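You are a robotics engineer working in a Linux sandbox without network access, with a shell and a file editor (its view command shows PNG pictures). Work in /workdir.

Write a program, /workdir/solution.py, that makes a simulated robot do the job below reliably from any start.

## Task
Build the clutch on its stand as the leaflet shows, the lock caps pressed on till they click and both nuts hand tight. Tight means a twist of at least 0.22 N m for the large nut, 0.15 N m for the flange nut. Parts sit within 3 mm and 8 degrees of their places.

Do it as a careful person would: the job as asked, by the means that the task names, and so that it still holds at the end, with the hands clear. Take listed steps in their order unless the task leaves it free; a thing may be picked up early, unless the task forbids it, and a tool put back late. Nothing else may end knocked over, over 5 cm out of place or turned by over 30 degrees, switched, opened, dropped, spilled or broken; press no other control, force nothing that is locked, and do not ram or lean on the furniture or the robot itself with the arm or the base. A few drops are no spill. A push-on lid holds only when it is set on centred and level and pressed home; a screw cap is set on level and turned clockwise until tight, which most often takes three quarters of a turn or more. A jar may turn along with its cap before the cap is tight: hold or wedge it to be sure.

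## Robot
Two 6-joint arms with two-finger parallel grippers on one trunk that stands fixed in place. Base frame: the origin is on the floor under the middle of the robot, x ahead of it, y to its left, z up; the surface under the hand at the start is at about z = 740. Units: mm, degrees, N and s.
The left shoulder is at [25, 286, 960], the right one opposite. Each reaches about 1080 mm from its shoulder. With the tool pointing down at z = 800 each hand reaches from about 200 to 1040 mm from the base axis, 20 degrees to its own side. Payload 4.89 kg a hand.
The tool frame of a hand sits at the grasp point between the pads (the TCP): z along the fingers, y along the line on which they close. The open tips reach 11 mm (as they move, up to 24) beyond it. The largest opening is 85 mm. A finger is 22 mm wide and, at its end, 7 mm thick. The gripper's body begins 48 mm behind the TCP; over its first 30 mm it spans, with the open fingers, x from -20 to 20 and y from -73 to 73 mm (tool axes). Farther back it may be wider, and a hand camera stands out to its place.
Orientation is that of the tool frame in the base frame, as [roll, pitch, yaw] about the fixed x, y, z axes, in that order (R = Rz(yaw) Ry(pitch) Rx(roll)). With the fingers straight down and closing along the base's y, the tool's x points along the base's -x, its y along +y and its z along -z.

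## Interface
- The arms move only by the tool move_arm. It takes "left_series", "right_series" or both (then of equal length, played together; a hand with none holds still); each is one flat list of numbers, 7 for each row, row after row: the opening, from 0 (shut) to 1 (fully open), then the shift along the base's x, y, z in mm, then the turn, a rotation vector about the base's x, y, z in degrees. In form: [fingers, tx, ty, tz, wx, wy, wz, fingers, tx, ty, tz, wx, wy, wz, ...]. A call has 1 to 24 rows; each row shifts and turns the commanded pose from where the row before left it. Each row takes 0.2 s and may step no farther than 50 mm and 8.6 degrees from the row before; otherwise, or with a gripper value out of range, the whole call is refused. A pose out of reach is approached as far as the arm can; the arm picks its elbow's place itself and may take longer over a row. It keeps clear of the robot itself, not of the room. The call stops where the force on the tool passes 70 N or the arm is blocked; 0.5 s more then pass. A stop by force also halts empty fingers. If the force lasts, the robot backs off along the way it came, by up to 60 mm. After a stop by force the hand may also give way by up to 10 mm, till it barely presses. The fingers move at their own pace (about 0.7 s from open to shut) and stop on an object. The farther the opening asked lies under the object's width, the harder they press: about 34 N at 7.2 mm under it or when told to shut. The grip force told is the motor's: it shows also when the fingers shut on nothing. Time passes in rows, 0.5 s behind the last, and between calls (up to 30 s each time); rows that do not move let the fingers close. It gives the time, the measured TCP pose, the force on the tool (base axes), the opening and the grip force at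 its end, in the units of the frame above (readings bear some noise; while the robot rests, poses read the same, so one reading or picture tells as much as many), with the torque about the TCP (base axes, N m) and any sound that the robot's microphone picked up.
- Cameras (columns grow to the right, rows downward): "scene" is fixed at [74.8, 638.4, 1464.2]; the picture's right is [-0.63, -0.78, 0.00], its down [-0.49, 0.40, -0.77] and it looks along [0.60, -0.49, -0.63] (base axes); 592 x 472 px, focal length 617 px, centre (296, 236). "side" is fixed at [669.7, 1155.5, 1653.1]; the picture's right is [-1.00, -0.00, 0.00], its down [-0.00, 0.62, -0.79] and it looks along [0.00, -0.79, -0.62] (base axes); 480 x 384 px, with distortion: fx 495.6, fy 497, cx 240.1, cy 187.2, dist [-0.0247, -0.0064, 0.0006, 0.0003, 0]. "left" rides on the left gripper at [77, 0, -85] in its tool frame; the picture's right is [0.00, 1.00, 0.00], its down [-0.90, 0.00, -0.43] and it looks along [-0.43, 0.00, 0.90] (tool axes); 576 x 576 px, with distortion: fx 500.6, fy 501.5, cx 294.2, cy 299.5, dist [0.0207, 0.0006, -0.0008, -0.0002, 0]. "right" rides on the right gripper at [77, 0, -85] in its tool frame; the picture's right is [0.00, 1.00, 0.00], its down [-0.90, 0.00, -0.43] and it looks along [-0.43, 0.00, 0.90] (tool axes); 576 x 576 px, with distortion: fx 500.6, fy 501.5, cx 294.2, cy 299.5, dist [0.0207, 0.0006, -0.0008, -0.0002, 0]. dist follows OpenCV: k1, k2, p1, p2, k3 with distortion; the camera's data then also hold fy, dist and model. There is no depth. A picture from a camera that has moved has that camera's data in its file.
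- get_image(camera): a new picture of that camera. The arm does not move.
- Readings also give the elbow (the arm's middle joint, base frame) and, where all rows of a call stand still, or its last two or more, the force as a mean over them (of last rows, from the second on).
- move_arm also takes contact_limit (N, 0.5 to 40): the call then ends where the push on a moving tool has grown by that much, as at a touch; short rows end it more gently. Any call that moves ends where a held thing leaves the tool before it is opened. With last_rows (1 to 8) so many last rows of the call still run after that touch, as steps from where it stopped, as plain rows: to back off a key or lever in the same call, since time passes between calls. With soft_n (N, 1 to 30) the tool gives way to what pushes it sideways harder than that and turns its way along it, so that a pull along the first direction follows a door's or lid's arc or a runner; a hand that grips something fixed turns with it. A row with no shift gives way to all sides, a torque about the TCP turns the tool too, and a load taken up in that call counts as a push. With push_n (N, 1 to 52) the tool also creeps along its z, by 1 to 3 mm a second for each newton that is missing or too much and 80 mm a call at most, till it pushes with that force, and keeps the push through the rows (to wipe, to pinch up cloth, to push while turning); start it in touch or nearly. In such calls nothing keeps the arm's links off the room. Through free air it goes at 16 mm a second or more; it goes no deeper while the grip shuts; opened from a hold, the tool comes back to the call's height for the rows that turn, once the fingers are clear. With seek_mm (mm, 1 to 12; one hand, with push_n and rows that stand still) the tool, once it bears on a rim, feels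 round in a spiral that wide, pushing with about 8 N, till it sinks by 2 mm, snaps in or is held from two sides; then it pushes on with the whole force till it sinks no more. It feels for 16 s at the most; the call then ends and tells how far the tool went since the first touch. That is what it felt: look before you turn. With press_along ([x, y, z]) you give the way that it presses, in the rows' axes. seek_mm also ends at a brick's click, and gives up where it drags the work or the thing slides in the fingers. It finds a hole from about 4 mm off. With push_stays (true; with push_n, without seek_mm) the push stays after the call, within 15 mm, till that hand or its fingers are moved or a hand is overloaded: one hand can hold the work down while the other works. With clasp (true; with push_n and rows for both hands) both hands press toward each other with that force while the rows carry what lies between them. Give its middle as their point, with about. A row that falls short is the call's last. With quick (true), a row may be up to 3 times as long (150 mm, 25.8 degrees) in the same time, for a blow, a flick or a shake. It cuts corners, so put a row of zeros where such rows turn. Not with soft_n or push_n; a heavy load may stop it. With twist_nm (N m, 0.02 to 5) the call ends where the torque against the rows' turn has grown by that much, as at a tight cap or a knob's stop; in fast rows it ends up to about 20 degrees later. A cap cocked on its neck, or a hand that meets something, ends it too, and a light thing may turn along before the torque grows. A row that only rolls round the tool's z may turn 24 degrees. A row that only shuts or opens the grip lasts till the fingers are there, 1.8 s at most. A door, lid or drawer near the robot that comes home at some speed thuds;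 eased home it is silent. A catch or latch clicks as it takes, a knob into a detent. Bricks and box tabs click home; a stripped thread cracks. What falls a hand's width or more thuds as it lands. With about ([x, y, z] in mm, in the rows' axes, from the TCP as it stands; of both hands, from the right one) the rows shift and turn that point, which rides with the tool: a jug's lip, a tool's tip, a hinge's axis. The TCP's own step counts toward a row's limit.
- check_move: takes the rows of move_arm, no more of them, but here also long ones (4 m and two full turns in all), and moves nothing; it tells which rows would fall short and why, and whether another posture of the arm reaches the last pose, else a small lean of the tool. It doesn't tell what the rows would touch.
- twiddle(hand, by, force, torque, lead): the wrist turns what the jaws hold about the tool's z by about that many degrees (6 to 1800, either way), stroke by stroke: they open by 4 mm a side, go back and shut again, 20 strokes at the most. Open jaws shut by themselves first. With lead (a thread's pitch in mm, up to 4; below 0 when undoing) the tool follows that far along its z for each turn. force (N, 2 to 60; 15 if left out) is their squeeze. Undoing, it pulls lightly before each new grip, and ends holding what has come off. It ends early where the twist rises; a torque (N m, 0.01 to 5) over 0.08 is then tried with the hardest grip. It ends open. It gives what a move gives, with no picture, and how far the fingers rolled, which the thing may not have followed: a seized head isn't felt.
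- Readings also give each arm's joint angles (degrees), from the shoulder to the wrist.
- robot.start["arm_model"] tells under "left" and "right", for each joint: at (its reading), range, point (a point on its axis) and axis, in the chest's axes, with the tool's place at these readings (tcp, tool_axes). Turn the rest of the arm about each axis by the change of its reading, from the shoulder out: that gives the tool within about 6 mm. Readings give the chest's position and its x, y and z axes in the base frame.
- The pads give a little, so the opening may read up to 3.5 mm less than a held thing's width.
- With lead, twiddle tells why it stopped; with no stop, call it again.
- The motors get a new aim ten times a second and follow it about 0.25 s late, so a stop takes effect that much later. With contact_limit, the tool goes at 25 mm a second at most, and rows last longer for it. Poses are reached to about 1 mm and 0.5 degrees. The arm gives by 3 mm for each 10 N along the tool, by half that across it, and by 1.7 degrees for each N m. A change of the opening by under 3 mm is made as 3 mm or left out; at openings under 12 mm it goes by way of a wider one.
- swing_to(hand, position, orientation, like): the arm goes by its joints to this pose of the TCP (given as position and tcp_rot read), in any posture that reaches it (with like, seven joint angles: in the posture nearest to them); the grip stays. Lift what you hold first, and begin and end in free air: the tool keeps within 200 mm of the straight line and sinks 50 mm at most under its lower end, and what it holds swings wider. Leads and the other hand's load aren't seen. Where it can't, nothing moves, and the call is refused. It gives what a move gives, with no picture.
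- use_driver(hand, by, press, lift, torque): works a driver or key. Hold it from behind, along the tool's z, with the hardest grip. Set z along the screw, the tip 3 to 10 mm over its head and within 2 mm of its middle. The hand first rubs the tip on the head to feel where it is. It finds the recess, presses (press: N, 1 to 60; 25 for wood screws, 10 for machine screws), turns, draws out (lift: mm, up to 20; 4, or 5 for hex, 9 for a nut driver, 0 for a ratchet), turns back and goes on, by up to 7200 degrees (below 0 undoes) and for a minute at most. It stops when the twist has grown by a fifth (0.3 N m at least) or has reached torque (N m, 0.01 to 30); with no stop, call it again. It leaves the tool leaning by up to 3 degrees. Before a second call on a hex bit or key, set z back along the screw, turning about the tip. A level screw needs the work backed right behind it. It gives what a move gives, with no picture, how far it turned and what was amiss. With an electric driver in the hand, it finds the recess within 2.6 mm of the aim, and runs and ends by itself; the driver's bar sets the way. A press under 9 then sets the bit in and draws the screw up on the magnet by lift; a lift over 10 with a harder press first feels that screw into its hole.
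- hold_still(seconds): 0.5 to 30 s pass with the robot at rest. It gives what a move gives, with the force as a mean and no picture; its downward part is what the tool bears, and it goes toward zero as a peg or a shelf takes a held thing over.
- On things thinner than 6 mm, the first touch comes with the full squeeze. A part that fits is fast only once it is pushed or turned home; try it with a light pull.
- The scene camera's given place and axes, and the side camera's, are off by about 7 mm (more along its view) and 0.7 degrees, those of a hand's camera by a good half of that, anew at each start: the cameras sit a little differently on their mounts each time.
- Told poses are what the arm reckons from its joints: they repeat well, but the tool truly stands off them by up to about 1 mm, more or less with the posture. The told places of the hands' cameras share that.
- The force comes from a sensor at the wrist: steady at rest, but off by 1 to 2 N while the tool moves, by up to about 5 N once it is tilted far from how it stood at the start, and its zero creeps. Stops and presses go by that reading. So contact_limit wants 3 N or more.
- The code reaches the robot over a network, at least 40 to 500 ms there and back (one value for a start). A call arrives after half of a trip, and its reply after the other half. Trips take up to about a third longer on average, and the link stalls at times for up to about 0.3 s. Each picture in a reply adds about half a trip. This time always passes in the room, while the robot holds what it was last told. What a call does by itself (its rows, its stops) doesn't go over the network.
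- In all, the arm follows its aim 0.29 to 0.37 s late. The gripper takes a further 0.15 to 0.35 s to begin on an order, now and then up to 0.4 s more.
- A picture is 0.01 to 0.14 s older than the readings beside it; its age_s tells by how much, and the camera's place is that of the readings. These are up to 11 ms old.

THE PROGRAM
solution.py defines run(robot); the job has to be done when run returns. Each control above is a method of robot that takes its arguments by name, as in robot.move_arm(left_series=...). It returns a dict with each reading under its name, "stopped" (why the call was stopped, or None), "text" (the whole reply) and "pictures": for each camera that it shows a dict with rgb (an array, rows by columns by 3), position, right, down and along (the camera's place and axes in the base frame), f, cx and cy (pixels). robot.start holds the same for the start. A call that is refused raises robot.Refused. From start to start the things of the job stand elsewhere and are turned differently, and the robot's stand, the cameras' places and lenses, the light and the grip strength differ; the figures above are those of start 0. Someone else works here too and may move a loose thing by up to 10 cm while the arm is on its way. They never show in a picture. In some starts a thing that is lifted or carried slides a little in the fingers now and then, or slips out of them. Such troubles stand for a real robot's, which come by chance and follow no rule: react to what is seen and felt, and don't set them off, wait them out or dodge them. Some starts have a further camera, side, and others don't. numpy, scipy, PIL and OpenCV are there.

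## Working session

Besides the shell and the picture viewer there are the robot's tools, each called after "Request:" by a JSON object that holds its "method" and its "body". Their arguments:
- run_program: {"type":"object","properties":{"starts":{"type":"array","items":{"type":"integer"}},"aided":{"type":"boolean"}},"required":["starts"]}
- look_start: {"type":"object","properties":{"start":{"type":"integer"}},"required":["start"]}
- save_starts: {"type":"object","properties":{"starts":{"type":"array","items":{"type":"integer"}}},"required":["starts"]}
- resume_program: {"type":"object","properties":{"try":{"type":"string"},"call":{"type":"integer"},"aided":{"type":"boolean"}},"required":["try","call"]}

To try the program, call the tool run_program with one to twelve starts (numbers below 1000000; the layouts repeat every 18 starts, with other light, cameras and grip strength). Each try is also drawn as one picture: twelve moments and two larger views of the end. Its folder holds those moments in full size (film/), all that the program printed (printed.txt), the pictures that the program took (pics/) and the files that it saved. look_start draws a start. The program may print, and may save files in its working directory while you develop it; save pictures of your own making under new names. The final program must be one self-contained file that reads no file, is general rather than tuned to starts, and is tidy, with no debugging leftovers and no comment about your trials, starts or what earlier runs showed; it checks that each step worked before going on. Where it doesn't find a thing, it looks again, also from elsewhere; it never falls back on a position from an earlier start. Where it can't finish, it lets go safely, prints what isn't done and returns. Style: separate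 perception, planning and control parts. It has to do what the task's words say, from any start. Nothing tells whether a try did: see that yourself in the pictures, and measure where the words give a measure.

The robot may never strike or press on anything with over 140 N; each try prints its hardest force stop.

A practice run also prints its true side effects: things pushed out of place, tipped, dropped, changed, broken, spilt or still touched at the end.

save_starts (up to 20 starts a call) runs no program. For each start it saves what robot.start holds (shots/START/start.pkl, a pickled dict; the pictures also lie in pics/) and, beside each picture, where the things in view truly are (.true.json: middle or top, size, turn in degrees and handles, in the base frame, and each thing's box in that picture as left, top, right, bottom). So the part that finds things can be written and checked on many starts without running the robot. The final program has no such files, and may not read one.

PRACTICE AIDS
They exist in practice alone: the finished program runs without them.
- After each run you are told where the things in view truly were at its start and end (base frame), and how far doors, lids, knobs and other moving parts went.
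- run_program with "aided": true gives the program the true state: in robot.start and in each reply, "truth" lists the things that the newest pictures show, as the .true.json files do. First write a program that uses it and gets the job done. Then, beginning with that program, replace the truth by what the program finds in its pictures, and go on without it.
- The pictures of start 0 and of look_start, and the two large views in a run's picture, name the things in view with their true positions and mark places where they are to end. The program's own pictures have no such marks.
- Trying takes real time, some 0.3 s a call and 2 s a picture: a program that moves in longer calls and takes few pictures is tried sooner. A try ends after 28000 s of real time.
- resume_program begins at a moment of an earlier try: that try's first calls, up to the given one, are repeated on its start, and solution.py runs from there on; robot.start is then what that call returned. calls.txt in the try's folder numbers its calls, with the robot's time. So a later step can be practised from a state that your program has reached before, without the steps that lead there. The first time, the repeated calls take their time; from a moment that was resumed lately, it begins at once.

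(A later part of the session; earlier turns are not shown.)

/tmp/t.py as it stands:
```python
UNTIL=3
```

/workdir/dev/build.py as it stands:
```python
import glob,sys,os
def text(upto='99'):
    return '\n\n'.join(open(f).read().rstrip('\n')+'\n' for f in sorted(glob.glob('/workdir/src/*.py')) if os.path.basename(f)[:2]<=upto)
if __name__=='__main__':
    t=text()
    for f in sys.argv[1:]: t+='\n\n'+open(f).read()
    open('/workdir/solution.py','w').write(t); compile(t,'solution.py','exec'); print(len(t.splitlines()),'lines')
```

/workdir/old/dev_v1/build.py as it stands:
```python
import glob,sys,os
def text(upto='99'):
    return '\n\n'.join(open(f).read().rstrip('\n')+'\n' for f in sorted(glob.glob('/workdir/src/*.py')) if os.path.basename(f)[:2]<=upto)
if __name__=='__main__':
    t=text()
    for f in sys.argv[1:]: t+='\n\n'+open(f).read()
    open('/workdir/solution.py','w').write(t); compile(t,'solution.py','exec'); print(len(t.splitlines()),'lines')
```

```bash
cd /workdir/dev; echo "UNTIL=99;RESUME='022_start0/s03.pkl'" > /tmp/t.py; python3 build.py hook.py /tmp/t.py; cat ../src/42_planner.py
```

```text
2093 lines
# ======================================================================================
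# Planning: where to put the hand to look, to take hold, to seat a part and to set it down
# ======================================================================================

PAD_HALF, PAD_HEIGHT, TIP_THICKNESS = 11.0, 38.0, 6.6
# How far a finger stands out behind its pad, and from which height over its tip.
FINGER_PROFILE = np.array([(6.6, 0), (6.7, 4.5), (12.5, 5), (12.6, 30), (14.5, 38), (21.6, 43), (30, 48), (34, 55)]).T
# How much wider than the part the fingers open, how far they keep from other things, and the cost of that.
CLEARANCES = ((10, 2.5, 0), (6, 1.5, 2), (4, 0.6, 5))
RELEASE_GAP = 4.0
STANDOFF = 35.0     # how far before a grasp the hand stops for a last look
ROUGH_LEVEL = 740.0
CLOSE, MIDDLING, FAR = 180.0, 330.0, 480.0   # distances to look from
LOOK_HEIGHT, TRAVEL_HEIGHT = 130.0, 165.0   # of the TCP over the bench, at least


def depths(points, tool, width, gap, margin):
    """How far the hand must draw back to clear each point while it opens from width to width + gap."""
    x, y, z = tool.local(points).T
    aside, radius = abs(x) - margin, np.hypot(x, y) - margin
    rise = np.interp(abs(y) - (width + gap) / 2 - margin, *FINGER_PROFILE, right=np.inf)
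    rise = np.maximum(rise, np.where((aside > PAD_HALF) | (abs(y) < width / 2 - 0.1), PAD_HEIGHT, 0))
    fingers = np.where(abs(y) < min(6.5, width / 2 - 0.1), -46, tip_reach(width) - rise)
    camera = (abs(x - 50) < 52 + margin) & (abs(y) < 25 + margin)
    trunk = np.where(camera, -70, np.where(radius < 38, -78, np.where(radius < 52, -150, -np.inf)))
    return np.maximum(np.where(aside < 20, fingers, -np.inf), trunk + margin) - z


def intrusion(points, tool, width, gap, margin):
    return depths(points, tool, width, gap, margin).max(initial=-100.0)


def headroom(points, tool, width, gap, margin):
    """How far over the pose a hand that comes straight down must stop to clear the points."""
    for height in (60, 45, 30, 20, 10, 0):
        depth = intrusion(points, tool.moved(Z * height), width, gap, margin)
        if depth > 0:
            return height + depth
    return depth


@dataclass
class Grasp:
    part: Body
    tool: Pose
    width: float
    gap: float
    spare: float    # how much less deep would do
    cost: float

    @property
    def held(self):
        """The part in the tool frame."""
        return self.part.at(self.tool.inverse() @ self.part.pose)


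class Planner:
    """Chooses poses for one arm among the things of the scene."""

    def __init__(self, reach, scene=None):
        self.reach, self.scene = reach, scene
        self.failed = []    # poses in which a grasp came to nothing

    @property
    def level(self):
        return self.scene.level if self.scene else ROUGH_LEVEL

    def parking(self):
        return Pose(flat(self.reach.shoulder) * (1, 0.85, 0) + (340, 0, self.level + 310), DOWN)

    def round_the_stand(self, camera, stand):
        """Poses that show the stand from different sides and in different parts of the picture."""
        heading = self.reach.posture(Pose(stand.centre, DOWN)).heading
        for yaw, lean, distance, aside in ((100, 0, 200, 0 * X), (40, 0, 280, 50 * X), (0, 20, 200, 40 * Y),
                                           (0, -20, 210, -40 * Y), (-40, 0, 280, -50 * X), (-100, 0, 200, 0 * X)):
            tools = (self.viewing(camera, stand.centre + aside, distance, hand_turn(heading + yaw, polar(lean - less, heading + 90)))
                     for less in (0, 10, 20, 30))
            yield from islice(filter(self.reach.allows, tools), 1)

    def strain(self, tool):
        """The cost of a pose. It grows where hand or arm stand out beyond the boards, since the room there is unknown."""
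        if not self.reach.allows(tool):
            return np.inf
        posture, (yaw, _) = self.reach.posture(tool), self.reach.unwound(tool)
        cost = abs(posture.roll) / 150
        if self.scene:
            middles = np.array([board.pose.p for board in self.scene.boards]
                               + [self.scene.stand.pose.p + side * 280 * Y for side in (-1, 1)][len(self.scene.boards):])
            (_, right, _), (far, left, _) = middles.min(0) - BOARD_HALF, middles.max(0) + BOARD_HALF
            x, y, z = np.vstack([tool @ (80, 0, -85), tool @ (0, 0, -85) - polar(80, np.clip(yaw, -90, 90)), posture.joints]).T
            beside = np.maximum(y - left, right - y)
            cost += max(0, x[0] - far, beside[0]) / 40 + max(0, beside.max() - 112) / 2 + max(0, x[2:].max() - far - 60) / 20
            cost += max(0, self.scene.level + 100 - z[2:].min()) / 2
        return cost

    def vantages(self, camera, point, distance, count):
        """Up to two poses from which the camera sees the point, from well apart."""
        heading = self.reach.posture(Pose(point, DOWN)).heading
        around = point + polar(4, np.arange(0, 360, 45), 3)
        screens = [body for body in (self.scene.bodies() if self.scene else ())
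                   if 12 < length(body.centre - point) < body.shape.radius + 50]
        options = []
        for yaw in range(-100, 101, 20):
            for lean in [0 * X, *polar(12, heading + np.arange(0, 360, 90)), *polar(25, heading - np.array([0, 90, 180]))]:
                tool = self.viewing(camera, point, distance, hand_turn(heading + yaw, lean))
                eye = tool @ camera
                hidden = np.mean(np.any([body.hides(around, eye.p) for body in screens], 0))
                cost = self.strain(tool) + length(lean) / 25 + max(0, 155 - eye.tilt) / 15 + 3 * hidden
                options += [(cost, tool, eye.axis)] if np.isfinite(cost) else []
        sets = [chosen for chosen in combinations(options, count)
                if count == 1 or chosen[0][2] @ chosen[1][2] < np.cos(np.radians(38))]
        return [tool for _, tool, _ in min(sets, key=lambda chosen: sum(cost for cost, _, _ in chosen), default=[])]

    def viewing(self, camera, point, distance, R):
        """The tool's pose with the camera aimed at the point, from at least that far."""
        sight = R @ camera.axis
        tool = Pose(point - R @ camera.p - sight * distance, R)
        return tool.moved(sight * max(0, self.level + LOOK_HEIGHT - tool.p[2]) / sight[2])

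    def obstacles(self, point, without=None, radius=140, firm=False):
        """Points on what a hand near the point may meet. The eyes of a loose spring are not firm: they dip."""
        skins = [body.skin[abs(body.shape.skin[:, 0]) < 13] if firm and body.kind is SPRING and body in self.scene.loose
                 else body.skin for body in self.scene.bodies(without)]
        points = np.vstack([grid(point - 70, point + 70, 4.0, self.scene.level), *skins])
        away = length(flat(points - point))
        return points[(away < radius) & (points[:, 2] - point[2] > 0.25 * away - 25)]

    def grasps(self, part):
        """The ways to take hold of the part, best first."""
        foot = part.skin[part.skin[:, 2] < part.skin[:, 2].min() + 0.3]
        sunk = np.clip(np.median(self.scene.ground(foot) - foot[:, 2]), 0, 2)
        every, firm = (self.obstacles(part.centre, part, 125 + part.shape.radius, firm) - Z * sunk for firm in (False, True))
        frame, found = part.pose, []
        if part.kind is SPRING:
            frame = frame @ Pose(R=turn(-X * bearing(frame.R[2, :0:-1])))
        for grip in part.kind.grips:
            at, across = frame @ grip.at, frame.R @ grip.across
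            own = part.skin[abs((part.skin - at) @ across) > grip.width / 2 + 1.5]
            for R in self.approaches(across, part.pose.axis):
                slant = 1 - (R[:, 2] @ frame.axis) ** 2
                depth, least, play = (upright + (lying - upright) * slant for upright, lying in (
                    (grip.depth, 4.5), (grip.least, 2), (grip.play, max(grip.play, 11.5))))
                deepest = Pose(at, R) @ Pose(Z * (depth - tip_reach(grip.width)))
                cost = grip.cost + self.strain(deepest) + (180 - deepest.tilt) / 20
                if np.isfinite(cost) and self.reach.allows(self.lifted(deepest)):
                    found += self.fitted_in(Grasp(part, deepest, grip.width, 0, depth - least, cost), play, every, firm, own)
        for grasp in found:
            grasp.cost += 4 * sum(length(grasp.tool @ (X * 10) - tool @ (X * 10)) < 1.2 for tool in self.failed)
        return sorted(found, key=lambda grasp: grasp.cost)

    @staticmethod
    def fitted_in(ideal, play, every, firm, own):
        """Variants of a grasp that clear the obstacles: shifted along the pads, less deep, less wide open."""
        every, firm = (points[depths(points, ideal.tool, ideal.width, 10, play + 3) > -1] for points in (every, firm))
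        for aside in sorted(np.arange(-(play // 1.5), play // 1.5 + 1) * 1.5, key=abs):
            tool = ideal.tool @ Pose(X * aside)
            for (gap, margin, risk), points in zip(CLEARANCES, (every, every, firm)):
                short = max(0, intrusion(points, tool, ideal.width, gap, margin) + 0.8,
                            intrusion(own, tool, ideal.width, gap, 0) + 0.8)
                if short <= ideal.spare:
                    yield Grasp(ideal.part, tool @ Pose(-Z * short), ideal.width, gap, ideal.spare - short,
                                ideal.cost + risk + abs(aside) / 5 + 0.6 * short)
                if short == 0:
                    break

    def open_above(self, grasp):
        """Whether the hand can come straight down to the start of a grasp, and go straight up from its end."""
        points = self.obstacles(grasp.tool.p, grasp.part, 200, firm=True) - 2 * Z
        return all(headroom(points, tool, grasp.width, grasp.gap, 0.6) <= 0
                   for tool in (grasp.tool, grasp.tool @ Pose(-Z * STANDOFF)))

    @staticmethod
    def approaches(line, axis):
        """Orientations of the hand, from above, with the fingers closing along a line; the first is square to the axis."""
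        for across in (line, -line):
            down = unit(across * across[2] - Z)
            R = np.stack([np.cross(across, down), across, down], 1)
            square = wrap(bearing((axis @ R)[::-2]), 180)
            for pitch in [square] + [p for p in (0, -5, 5, -10, 10, -18, 18, -30, 30) if abs(p - square) > 2]:
                if (R @ turn(Y * pitch))[2, 2] < -0.8:
                    yield R @ turn(Y * pitch)

    def lifted(self, tool, height=TRAVEL_HEIGHT):
        return tool.moved(Z * max(0, self.level + height - tool.p[2]))

    def to_seat(self, grasps, step):
        """The best of the grasps with which the part can go on, and how it is then turned against its seat."""
        seat = self.scene.frame(step.host) @ step.seat
        points, lowest, choice = self.obstacles(seat @ step.kind.shape.centre), np.inf, None
        spins = range(0, 360, 15 if step.kind is PLATE or step.thread else step.kind.period or 15)
        for grasp in grasps:
            held = grasp.held.pose
            slant = min(held.tilt, 180 - held.tilt)
            if grasp.cost + slant / 8 >= lowest - 1 or slant > 33 or step.thread and slant + length(held.p[:2]) > 0.5:
                continue
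            for spin, roll in product(spins, step.rolls):
                twist = Pose(R=turn(Z * spin) @ turn(X * roll))
                tool = seat @ twist @ held.inverse()
                cost = grasp.cost + slant / 8 + abs(roll) / 20 + (self.strain(tool) if tool.tilt > 140 else np.inf)
                if step.thread:
                    cost += (160 - self.reach.posture(tool).roll) / 60
                if cost < lowest and self.reach.allows(self.lifted(tool)):
                    room = headroom(points, tool, grasp.width, RELEASE_GAP, 1.2)
                    cost += 2 * max(0, room) / step.slack
                    if room < step.slack - 0.3 and cost < lowest and self.open_above(grasp):
                        lowest, choice = cost, (grasp, twist)
        return choice

    @staticmethod
    def righting(held, width):
        """The cost and the pitch of the hand that best stand a held part up, and the TCP's height for it."""
        corners = np.array([(-PAD_HALF, 0, tip_reach(width)), (PAD_HALF, 0, tip_reach(width))])
        options = []
        for pitch in range(-33, 67, 3):
            R = hand_turn(0, Y * pitch)
            part, tips = (held.skin @ R[2]).min(), (corners @ R[2]).min() - 0.5
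            tilt = Pose(R=R @ held.pose.R).tilt
            tilt = min(tilt, 180 - tilt) if held.kind.reversible else tilt
            options.append((tilt / 8 + max(0, part - tips) / 1.5 + abs(pitch) / 100, pitch, -min(part, tips)))
        return min(options)

    def free_spots(self, near, radius, without=None):
        """Places on level ground with nothing within the radius, nearest first."""
        area, cell = self.scene.area, 2.0
        points = grid(area.min(0), area.max(0), cell)
        points = points.reshape(len(np.unique(points[:, 0])), -1, 3)
        points[..., 2] = heights = self.scene.ground(points)
        size = int(2 * radius / cell)
        level = ndimage.maximum_filter(heights, size) - ndimage.minimum_filter(heights, size) < 1
        spots = points[::8, ::8][(level & (heights < self.scene.level + 12))[::8, ::8]]
        for body in self.scene.loose:
            if body is not without:
                spots = spots[length(flat(spots - body.centre)) > radius + body.shape.radius + 10]
        spots = spots[inside(area, spots) > radius + 10]
        return spots[np.argsort(length(spots - near))]

    def to_set_down(self, held, width, near, without=None):
        """The pose in which the hand sets a held part down on a free spot, as upright as it can."""
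        _, pitch, height = self.righting(held, width)
        lowest, choice = np.inf, None
        for spot in self.free_spots(near, held.shape.radius + 14, without):
            if length(spot - near) / 100 > lowest - 0.5:
                break
            points = self.obstacles(spot, without, 350)
            points = points[points[:, 2] > spot[2] + 1]
            for yaw in range(-165, 166, 15):
                R = turn(Z * yaw) @ hand_turn(0, Y * pitch)
                tool = Pose(spot - flat(R @ held.centre) + Z * height, R)
                cost = self.strain(tool) + length(spot - near) / 100
                if cost < lowest and self.reach.allows(self.lifted(tool)) and self.arm_is_clear(tool) \
                        and headroom(points, tool, width, 10, 8) < -3:
                    lowest, choice = cost, tool
        return choice

    def arm_is_clear(self, tool):
        joints = self.reach.posture(tool).joints
        return all(length(body.skin[:, None] - joints).min() > 85 for body in self.scene.built[:1] + self.scene.loose)
```

Request:
{"method": "resume_program", "body": {"try": "022_start0", "call": 160, "aided": true}}

```text
start 0: the program ran to its end; ended at 1997 s after 784 calls; force stops 0; side effects: none; picture: runs/023_start0/film.png
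truly, at the start (base frame, mm): clutch stand middle [687.0, -1.0, 787.0], turned -152.0 degrees; drive plate middle [782.0, 248.0, 777.0], turned -90.0 degrees; clutch drum middle [807.0, 406.0, 771.0], turned -166.0 degrees; retaining ring middle [641.0, 469.0, 753.0], turned 105.0 degrees; brass spacer middle [653.0, 130.0, 747.0], turned 169.0 degrees; thick washer middle [600.0, 280.0, 761.0], turned -90.0 degrees; clutch shoe middle [865.0, -162.0, 760.0], turned 56.0 degrees; rubber damper middle [581.0, -130.0, 746.0], turned 93.0 degrees; clutch spring middle [580.0, -351.0, 753.0], turned 173.0 degrees; clutch shoe middle [610.0, -263.0, 762.0], turned -126.0 degrees; rubber damper middle [717.0, -233.0, 755.0], turned -18.0 degrees; clutch spring middle [869.0, -277.0, 747.0], turned 29.0 degrees; clutch shoe middle [801.0, -409.0, 762.0], turned 53.0 degrees; rubber damper middle [711.0, -435.0, 746.0], turned 107.0 degrees; clutch spring middle [655.0, -131.0, 744.0], turned -164.0 degrees; large nut middle [686.0, 354.0, 754.0], turned -57.0 degrees
truly, at the end (base frame, mm): clutch stand middle [687.0, -2.0, 787.0], turned -152.0 degrees; drive plate middle [687.0, -2.0, 788.0], turned -120.0 degrees; clutch drum middle [807.0, 406.0, 771.0], turned -166.0 degrees; retaining ring middle [641.0, 469.0, 753.0], turned 105.0 degrees; brass spacer middle [653.0, 130.0, 747.0], turned 169.0 degrees; thick washer middle [600.0, 280.0, 761.0], turned -90.0 degrees; clutch shoe middle [784.0, 124.0, 753.0], turned 76.0 degrees; rubber damper middle [724.0, -23.0, 783.0], turned 23.0 degrees; clutch spring middle [580.0, -351.0, 753.0], turned 173.0 degrees; clutch shoe middle [702.0, -34.0, 790.0], turned -67.0 degrees; rubber damper middle [687.0, 41.0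, 783.0], turned 40.0 degrees; clutch spring middle [869.0, -277.0, 747.0], turned 29.0 degrees; clutch shoe middle [651.0, 2.0, 790.0], turned 172.0 degrees; rubber damper middle [649.0, -23.0, 783.0], turned -146.0 degrees; clutch spring middle [655.0, -131.0, 744.0], turned -164.0 degrees; large nut middle [687.0, -2.0, 782.0], turned 31.0 degrees
  the shoe has shifted in the fingers
  laying the shoe down anew
  laying the shoe down anew
  laying the shoe down anew
  laying the shoe down anew
  laying the shoe down anew
  laying the shoe down anew
  there is no way to take the shoe
  laying the shoe down anew
  laying the shoe down anew
  laying the shoe down anew
  laying the shoe down anew
  laying the shoe down anew
  laying the shoe down anew
  there is no way to take the shoe
  laying the shoe down anew
  laying the shoe down anew
  laying the shoe down anew
  laying the shoe down anew
  laying the shoe down anew
  laying the shoe down anew
  there is no way to take the shoe
  laying the shoe down anew
  laying the shoe down anew
  laying the shoe down anew
  laying the shoe down anew
  laying the shoe down anew
  laying the shoe down anew
  there is no way to take the shoe
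  laying the shoe down anew
  laying the shoe down anew
  laying the shoe down anew
  laying the shoe down anew
  laying the shoe down anew
  laying the shoe down anew
  there is no way to take the shoe
  laying the shoe down anew
  laying the shoe down anew
  laying the shoe down anew
  laying the shoe down anew
  laying the shoe down anew
  laying the shoe down anew
  there is no way to take the shoe
  laying the shoe down anew
  laying the shoe down anew
  laying the shoe down anew
  laying the shoe down anew
  laying the shoe down anew
  laying the shoe down anew
  there is no way to take the shoe
cannot go on: the shoe would not go on
not done: shoe, spring, spring, spring, retaining ring, lock cap, lock cap, lock cap, spacer, drum, washer, flange nut
```

```bash
cd /workdir; head -85 runs/023_start0/log.txt | cut -c1-170; cat src/22_parts.py
```

```text
 346    0 c160 STEP 3 damper
 358  385 c164   rec [162, 164] damper c(711.3 -435.8 745.44) yaw 140.2 tilt 0.0 s 0.72 d [ 0.04  0.24 -0.53] gap -0.4
 359  385 c164   take damper w 12 gap 10 cost 1.0 spare 4.0 lean 5 yaw -85 held [ 1.51 -0.01 21.49]
 370  398 c170   hold 170 s 0.60 moved [-0.25  0.07 -0.  ] [-0.    0.    0.01] w 11.3
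 370  398 c170   taken w 11.3
 383  407 c174   hold 174 s 0.62 moved [-0.01  0.02  0.  ] [-0.    0.    0.01] w 11.3
 383  407 c174   track [-0.2  -0.11] -0.25
 388  412 c177    send {'contact_limit': 6} p [649.1  -24.49 812.73] roll 7.4 F [ 1.1  1.1 -1.6] T [ 0.04 -0.05 -0.02] w 11.3 stopped in row 6 (right hand): the force on 
 398  418 c178    send {'push_n': 10, 'seek_mm': 2.5} p [649.4  -23.79 803.33] roll 7.3 F [-0.6  0.   0.2] T [ 0.02 -0.03  0.  ] w 11.7 stopped in row 4 (right hand): it 
 398  418 c178   inserted [ 0.83  0.7  -1.31] F [-0.6  0.   0.2]
 408  429 c184   track [0.12 0.05] 0.29
 409  429 c184   rec [182, 184] damper c(650.0 -23.6 782.74) yaw 103.9 tilt 0.0 s 0.77 d [ 0.15  0.25 -0.43] gap -11.7
 409  429 c184 >> done: damper
 409  429 c184 STEP 4 damper
 416  437 c188   rec [186, 188] damper c(580.7 -130.4 745.62) yaw -153.4 tilt 0.0 s 0.71 d [-0.38  0.01  0.25] gap -0.2
 417  437 c188   take damper w 12 gap 10 cost 1.4 spare 4.0 lean 0 yaw 87 held [ 4.5   0.01 21.5 ]
 426  449 c194   hold 194 s 0.53 moved [-0.53  0.08 -0.  ] [ 0.  0. -0.] w 11.7
 426  449 c194   taken w 11.7
 434  457 c198   hold 198 s 0.69 moved [-0.02  0.04 -0.  ] [ 0. -0. -0.] w 11.7
 435  457 c198   track [-0.35  0.04] 0.00
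 440  462 c201   inserted [ 0.53  0.27 -1.31] F [-0.4 -0.6  0.6]
 450  472 c207   track [0.44 0.09] 0.01
 451  472 c207   rec [205, 207] damper c(724.3 -23.5 782.34) yaw 132.2 tilt 0.0 s 0.79 d [-0.2  -0.13 -0.83] gap -12.1
 451  472 c207 >> done: damper
 451  472 c207 STEP 5 shoe
 459  482 c211   rec [209, 211] shoe c(800.9 -410.2 762.11) yaw 52.8 tilt 0.0 s 0.83 d [-0.16 -0.08 -0.04] gap 0.5
 459  482 c211   take shoe w 31 gap 10 cost 0.2 spare 4.0 lean 0 yaw -37 held [ 0.58 -3.8  18.52]
 468  492 c217   hold 217 s 0.80 moved [ 0.49  0.18 -0.59] [-0.   -0.05 -0.31] w 31.6
 468  492 c217   taken w 31.6
 480  501 c221   hold 221 s 0.78 moved [-0.09  0.04  0.07] [-0.12  0.04  0.02] w 31.6
 480  501 c221   track [ 0.02 -0.2 ] 0.12
 484  505 c223    send {'contact_limit': 6} p [648.9    3.51 824.83] roll 57.4 F [-0.4 -0.4 -1.5] T [ 0.05 -0.06  0.02] w 31.6 stopped in row 7 (right hand): the force on
 508  516 c224    send {'push_n': 10, 'seek_mm': 2.5} p [645.8    3.01 810.83] roll 56.4 F [-1.6 -1.6  1.9] T [ 0.21 -0.07 -0.01] w 31.6 stopped in row 4 (right hand): it
 508  516 c224   inserted [-0.32 -0.28  5.58] F [-1.6 -1.6  1.9]
 521  527 c230   track [-0.05  0.05] -0.18
 523  527 c230   rec [228, 230] shoe c(651.4 2.0 790.26) yaw 172.3 tilt 0.0 s 0.82 d [-0.33  0.23 -0.11] gap 0.2
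 523  527 c230 >> done: shoe
 523  527 c230 STEP 6 shoe
 532  537 c234   rec [232, 234] shoe c(609.8 -263.2 762.25) yaw -126.1 tilt 0.0 s 0.82 d [ 0.14  0.52 -0.09] gap 0.7
 532  537 c234   take shoe w 31 gap 10 cost 0.3 spare 4.0 lean 0 yaw -36 held [-0.57  3.79 18.52]
 542  548 c240   hold 240 s 0.78 moved [ 0.06  0.05 -0.35] [-0.03 -0.46  0.86] w 31.6
 542  548 c240   taken w 31.6
 552  556 c244   hold 244 s 0.82 moved [ 0.19  0.02 -0.21] [0.28 0.12 0.13] w 31.6
 552  556 c244   track [-0.2   0.09] -0.09
 556  560 c246   inserted [ 0.27 -0.07  8.6 ] F [-0.3 -0.1 -1.7]
 566  571 c252   track [0.13 0.09] 0.08
 567  571 c252   rec [250, 252] shoe c(701.3 -34.7 790.39) yaw -67.5 tilt 0.0 s 0.83 d [ 0.05 -0.18  0.02] gap 0.4
 567  571 c252 >> done: shoe
 567  571 c252 STEP 7 shoe
 577  580 c256   rec [254, 256] shoe c(865.8 -163.3 760.05) yaw 55.7 tilt 12.3 s 0.79 d [-1.08 -0.32  0.22] gap 0.4
 578  580 c256   take shoe w 31 gap 10 cost 0.7 spare 3.9 lean 8 yaw -33 held [-0.79 -3.8  18.24]
 588  592 c262   hold 262 s 0.74 moved [ 0.4   0.41 -0.36] [ 1.56 -0.1   2.39] w 32.0
 589  592 c262   taken w 32.0
 599  600 c266   hold 266 s 0.73 moved [ 0.38 -0.01 -0.47] [-0.52  0.2   0.11] w 32.0
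 599  600 c266   track [ 0.03 -0.05] 0.07
 599  600 c266 >>   the shoe has shifted in the fingers
 624  622 c276   track [-0.05 -0.22] -0.14
 626  622 c276   rec [274, 276] shoe c(691.0 21.0 801.72) yaw 67.0 tilt 0.0 s 0.09 d [-17.09  -5.33  11.35] gap 11.7
 639  638 c281   rec [279, 281] shoe c(785.5 123.9 753.86) yaw 117.8 tilt 0.0 s 0.84 d [ 0.04 -0.15 -0.59] gap 0.9
 639  638 c281 >>   laying the shoe down anew
 639  638 c281   take shoe w 31 gap 10 cost 0.5 spare 4.0 lean 5 yaw 28 held [ 1.02 -3.8  18.56]
 650  648 c287   hold 287 s 0.84 moved [-0.16  0.12 -0.02] [-0.48  0.1  -0.66] w 31.6
 650  648 c287   taken w 31.6
 672  668 c296   rec [294, 296] shoe c(785.0 124.7 753.51) yaw 75.6 tilt 0.0 s 0.83 d [-0.47  0.19 -0.75] gap 0.5
 672  668 c296 >>   laying the shoe down anew
 672  668 c296   take shoe w 31 gap 10 cost 0.5 spare 4.0 lean 10 yaw -14 held [ 1.45 -3.8  18.57]
 685  680 c302   hold 302 s 0.85 moved [-0.06  0.16 -0.11] [-0.67 -0.22 -0.9 ] w 32.0
 685  680 c302   taken w 32.0
 702  698 c311   rec [309, 311] shoe c(784.5 122.8 753.51) yaw 75.8 tilt 0.0 s 0.83 d [ 0.07 -0.6  -0.64] gap 0.5
 702  698 c311 >>   laying the shoe down anew
 702  698 c311   take shoe w 31 gap 10 cost 0.3 spare 4.0 lean 5 yaw -14 held [ 1.02 -3.8  18.56]
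 713  710 c317   hold 317 s 0.83 moved [ 0.12  0.12 -0.19] [-0.53 -0.09 -0.82] w 31.6
 713  710 c317   taken w 31.6
 732  729 c326   rec [324, 326] shoe c(784.0 124.5 753.65) yaw 75.5 tilt 0.0 s 0.83 d [-0.46  0.05 -0.43] gap 0.7
 732  729 c326 >>   laying the shoe down anew
 732  729 c326   take shoe w 31 gap 10 cost 0.5 spare 4.0 lean 10 yaw -15 held [ 1.45 -3.79 18.57]
 745  741 c332   hold 332 s 0.85 moved [ 0.09  0.15 -0.  ] [-0.58  0.11 -0.13] w 31.6
 745  741 c332   taken w 31.6
 764  760 c341   rec [339, 341] shoe c(783.5 124.3 753.69) yaw 75.1 tilt 0.0 s 0.84 d [-0.06 -0.01 -0.55] gap 0.7
 764  760 c341 >>   laying the shoe down anew
 764  760 c341   take shoe w 31 gap 10 cost 0.0 spare 4.0 lean 0 yaw -15 held [ 0.58 -3.8  18.52]
 775  772 c347   hold 347 s 0.81 moved [ 0.3   0.11 -0.18] [-0.15  0.13  0.64] w 31.6
 775  772 c347   taken w 31.6
 784  780 c350    send {'contact_limit': 5} p [784.98 127.18 772.37] roll -2.8 F [-0.1 -0.1 -1.6] T [ 0.01 -0.05  0.02] w 31.6 stopped in row 10 (left hand): the force on
 795  791 c356   rec [354, 356] shoe c(783.5 124.1 753.98) yaw 74.5 tilt 0.0 s 0.82 d [ 0.2   0.31 -0.07] gap 1.0
# ======================================================================================
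# Models: the parts of the clutch, each upright with its underside at z = 0
# ======================================================================================

THIRDS = (0, 120, 240)
PIVOT_CIRCLE, PIVOT_ANGLE = 43.5, 43.0
DAMPER_CIRCLE = 43.1
SHOE_ANGLE = 82.5
POST_CIRCLE, POST_ANGLE = 31.6, 23.45


def tube_profile(inner, outer, height):
    return [(inner, 0, 0.2), (outer, 0, 0.3), (outer, height, 1.3), (inner, height, 1.3)]


def hexagon(across_flats):
    return polar(across_flats / np.sqrt(3), np.arange(0, 360, 60))


def sector(inner, outer, first, last):
    angles = np.linspace(first, last, 1 + round((last - first) / 4))
    return np.vstack([polar(outer, angles), polar(inner, angles[::-1])])


def stand_shape():
    return Shape(2.0).lathe([
        (0, 0, 0), (75, 0, 0.3), (75, 17, 1), (71, 21, 0.5), (24, 21, 0.5), (24, 34, 1), (13.5, 34, 0.3),
        (13.5, 46.5, 0), (12.75, 47.3, 0.5), (6, 47.3, 0.3), (6, 92.3, 0), (4.8, 93.5, 1), (0, 93.5, 0)])


def plate_shape():
    shape = Shape(1.5).lathe([(14, 0, 0.3), (54, 0, 0.5), (54, 2.7, 0), (53.7, 3, 1), (14.75, 3, 0.5), (14, 2.3, 0)])
    for third in THIRDS:
        shape.lathe([(0, 0, 0), (4.5, 0, 0.5), (4.5, 15.7, 0.5), (3, 15.7, 0), (3, 24.5, 0), (2.3, 25.2, 0.5),
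                     (0, 25.2, 0)], polar(PIVOT_CIRCLE, PIVOT_ANGLE + third, 3))
        shape.lathe([(0, 0, 0), (2.5, 0, 0.5), (2.5, 11, 0.5), (2, 11.5, 0), (0, 11.5, 0)],
                    polar(DAMPER_CIRCLE, third, 3))
    return shape


def shoe_shape():
    shape = Shape(1.5).prism(sector(26, 52, -52, 52), 0, 16)
    shape.prism(sector(52, 55, -20, 50), 1, 15)
    shape.bore(polar(PIVOT_CIRCLE, PIVOT_ANGLE - SHOE_ANGLE), 4.95, 0, 16, weight=2, foot=0)
    shape.bore(polar(DAMPER_CIRCLE, 120 - SHOE_ANGLE), 6.55, 0, 16, weight=2, foot=0)
    for angle in (-POST_ANGLE, POST_ANGLE):
        shape.lathe([(0, 0, 0), (3.6, 0, 0.3), (3.6, 4.4, 0.7), (1.8, 4.4, 0), (1.8, 9, 0), (0.9, 10.2, 0),
                     (0, 10.2, 0)], polar(POST_CIRCLE, angle, 16))
    return shape


def spring_shape():
    """Lies along x, with its axis at z = 0."""
    shape = Shape(1.0).wire(np.array([-12.5 * X, 12.5 * X]), 4.5)
    for end in (-1, 1):
        shape.wire(end * (18.8 * X + polar(3.5, np.linspace(-165, 165, 23))), 0.7)
    return shape


def ring_shape():
    shape = Shape(1.5).lathe([(37.2, 0, 0.5), (52.5, 0, 0.7), (52.5, 10, 1), (51, 10, 0.2), (51, 2, 0), (37.2, 2, 1)])
    for third in THIRDS:
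        shape.bore(polar(PIVOT_CIRCLE, third), 3.75, 0, 2, weight=2, foot=0.7)
    return shape


def drum_shape():
    shape = Shape(2.0).lathe([(6.4, 31, 0), (56, 31, 0), (57, 0, 0), (58.9, 0, 0.5), (58.9, 31, 0), (58.15, 33.1, 1),
                              (13, 34, 0.2), (13, 44.5, 2), (7.1, 44.5, 1), (6.4, 43.7, 1)])
    for angle in range(0, 360, 60):
        shape.bore(polar(34, angle), 6.8, 31, 33.7, weight=0.7, foot=0)
    return shape


def flange_nut_shape():
    shape = Shape().lathe([(0, 0, 0), (12, 0, 0.5), (12, 2, 0.7), (0, 2, 0)])
    return shape.prism(hexagon(18.8), 2, 13, foot=0.2).bore((0, 0, 0), 6.4, 0, 13)


def damper_shape():
    return Shape().lathe([(2.65, 0.8, 0.7), (3.35, 0, 0.4), (5, 0, 0.4), (6, 1, 1), (6, 11, 1), (5, 12, 0.4),
                          (3.35, 12, 0.4), (2.65, 11.2, 0.7)])


def cap_shape():
    return Shape().lathe([(3.3, 0, 1.5), (6, 0, 1), (6, 7.2, 0), (5.6, 8, 1.1), (0, 8, 0), (0, 7, 0), (3.3, 7, 0)])


def board_shape(pegs):
    shape = Shape(4.0, 0.5).prism(BOARD_CORNERS, 0, 8.6)
    for _, x, y, *steps in pegs:
        profile = [(0, 0, 0)]
        for radius, top in steps:
            profile += [(radius, profile[-1][1], 0.3), (radius, top, 0.5)]
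        shape.lathe(profile + [(0, profile[-1][1], 0)], (x, y, 8.8))
    return shape


def finger_shape():
    """Its tip is at z = 0, its pad at y = 0; a margin is included."""
    shape = Shape(3.0)
    for half, thick, low, high in ((12, 8, -6, 1), (12, 15, -38, -4), (20, 36, -80, -36)):
        shape.prism(np.array([(-half, -0.3, 0), (half, -0.3, 0), (half, thick, 0), (-half, thick, 0)]), low, high)
    return shape


def grips_around(z, width, depth, least, bearings=range(0, 180, 15)):
    return [Grip(Z * z, polar(1, across), width, depth, least) for across in bearings]


def grip_by_ends(height):
    return [Grip(Z * height / 2, Z, height, cost=2)]


FLATS = (30, 90, 150)
BOARD_HALF = np.array([155.0, 139.5, 0])
BOARD_CORNERS = np.array([(-1, -1, 0), (1, -1, 0), (1, 1, 0), (-1, 1, 0)]) * BOARD_HALF

STAND = Kind("stand", stand_shape(), "blue", period=0)
PLATE = Kind("drive plate", plate_shape(), "yellow", period=120,
             grips=[Grip(polar(PIVOT_CIRCLE, PIVOT_ANGLE + third, 11), polar(1, PIVOT_ANGLE + third), 9, 6, 3, 0)
                    for third in THIRDS])
LARGE_NUT = Kind("large nut", Shape(1.5).prism(hexagon(38.8), 0, 10).bore((0, 0, 0), 14.4, 0, 10), "grey",
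                 period=60, reversible=True, grips=grips_around(5, 38.8, 2.5, -1, FLATS))
DAMPER = Kind("damper", damper_shape(), "red", 3, period=0, reversible=True, rests=(0, 90),
              grips=grips_around(6, 12, 3, -1) + grip_by_ends(12), squeeze=5)
SHOE = Kind("shoe", shoe_shape(), "grey", 3, grips=[Grip(polar(39.3, 0, 8), X, 31.4, 0, -4, 0)])
SPRING = Kind("spring", spring_shape(), "yellow", 3, period=180, reversible=True, rests=(0, 60), squeeze=5,
              grips=[Grip(Z * 0, Y, 9, 3.5, 2, 15, cost=1)]
              + [Grip(Z * 0, polar(1, skew), 8.4 + polar(37.6, skew)[0], 3.5, 2, 9.1 - polar(18.8, abs(skew))[1], abs(skew) / 8)
                 for skew in range(-24, 25, 4)])
RING = Kind("retaining ring", ring_shape(), "grey", period=120,
            grips=[Grip(polar(51, angle, 5), polar(1, angle), 2.5, 1.5, -1, 0, abs(wrap(angle - 60, 120)) / 20)
                   for third in THIRDS for angle in (third + 35, third + 60, third + 85)])
CAP = Kind("lock cap", cap_shape(), "grey", 3, period=0, rests=(0, 90, 180),
           grips=grips_around(4, 12, 0.3, -0.5) + grip_by_ends(8))
SPACER = Kind("spacer", Shape().lathe(tube_profile(6.3, 10, 14)), "yellow", period=0, reversible=True,
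              rests=(0, 90), grips=grips_around(7, 20, 2, -3) + grip_by_ends(14))
DRUM = Kind("drum", drum_shape(), "grey", period=60, grips=grips_around(39, 26, 3.5, 1.5))
WASHER = Kind("washer", Shape().lathe(tube_profile(6.3, 13, 3)), "grey", period=0, reversible=True,
              grips=grips_around(1.5, 26, 3, 0.2))
FLANGE_NUT = Kind("flange nut", flange_nut_shape(), "yellow", period=60, rests=(0, 100, 180),
                  grips=grips_around(7.5, 18.8, 3.5, -1.5, FLATS) + grip_by_ends(13))
PARTS = (DRUM, PLATE, RING, SHOE, LARGE_NUT, SPRING, FLANGE_NUT, WASHER, SPACER, DAMPER, CAP)

# The pegs of each board: the part that belongs there, x, y, and the radius and top of each step.
PEGS = {"drum parts board": [(PLATE, 82, -72, (20, 14), (13, 17.5)), (LARGE_NUT, -25, -40, (13, 4)),
                             (SPACER, -25, -105, (5, 4)), (FLANGE_NUT, -100, -105, (5, 4)),
                             (WASHER, -100, -40, (8, 11), (5, 13.5))],
        "shoe parts board": [peg for y in (-80, 5, 90) for peg in (
            (DAMPER, -5.5, y, (2.2, 3)), (CAP, -112.5, y, (2.8, 2)),
            (SPRING, -60, y - 18.8, (3.6, 9), (1.8, 13)), (SPRING, -60, y + 18.8, (3.6, 9), (1.8, 13)))]}
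BOARDS = [Kind(name, board_shape(pegs), "wood") for name, pegs in PEGS.items()]
FINGER = Kind("finger", finger_shape())
FULL_OPENING = 85.0


def home_of(kind):
    """The board on or near which a part is laid out: the parts that come in threes belong to the shoes."""
    return BOARDS[kind.count == 3]


def quarters(board):
    return board.pose @ (0.55 * BOARD_CORNERS)


def tip_reach(width):
    """How far the finger tips reach beyond the TCP at an opening."""
    return np.sqrt(57.5 ** 2 - (width / 2 - 5.7) ** 2) - 33.0


def finger_bodies(tool, width):
    return [Body(FINGER, tool @ upright((0, 0, 0), yaw) @ Pose((0, width / 2, tip_reach(width))))
            for yaw in (0, 180)]
```

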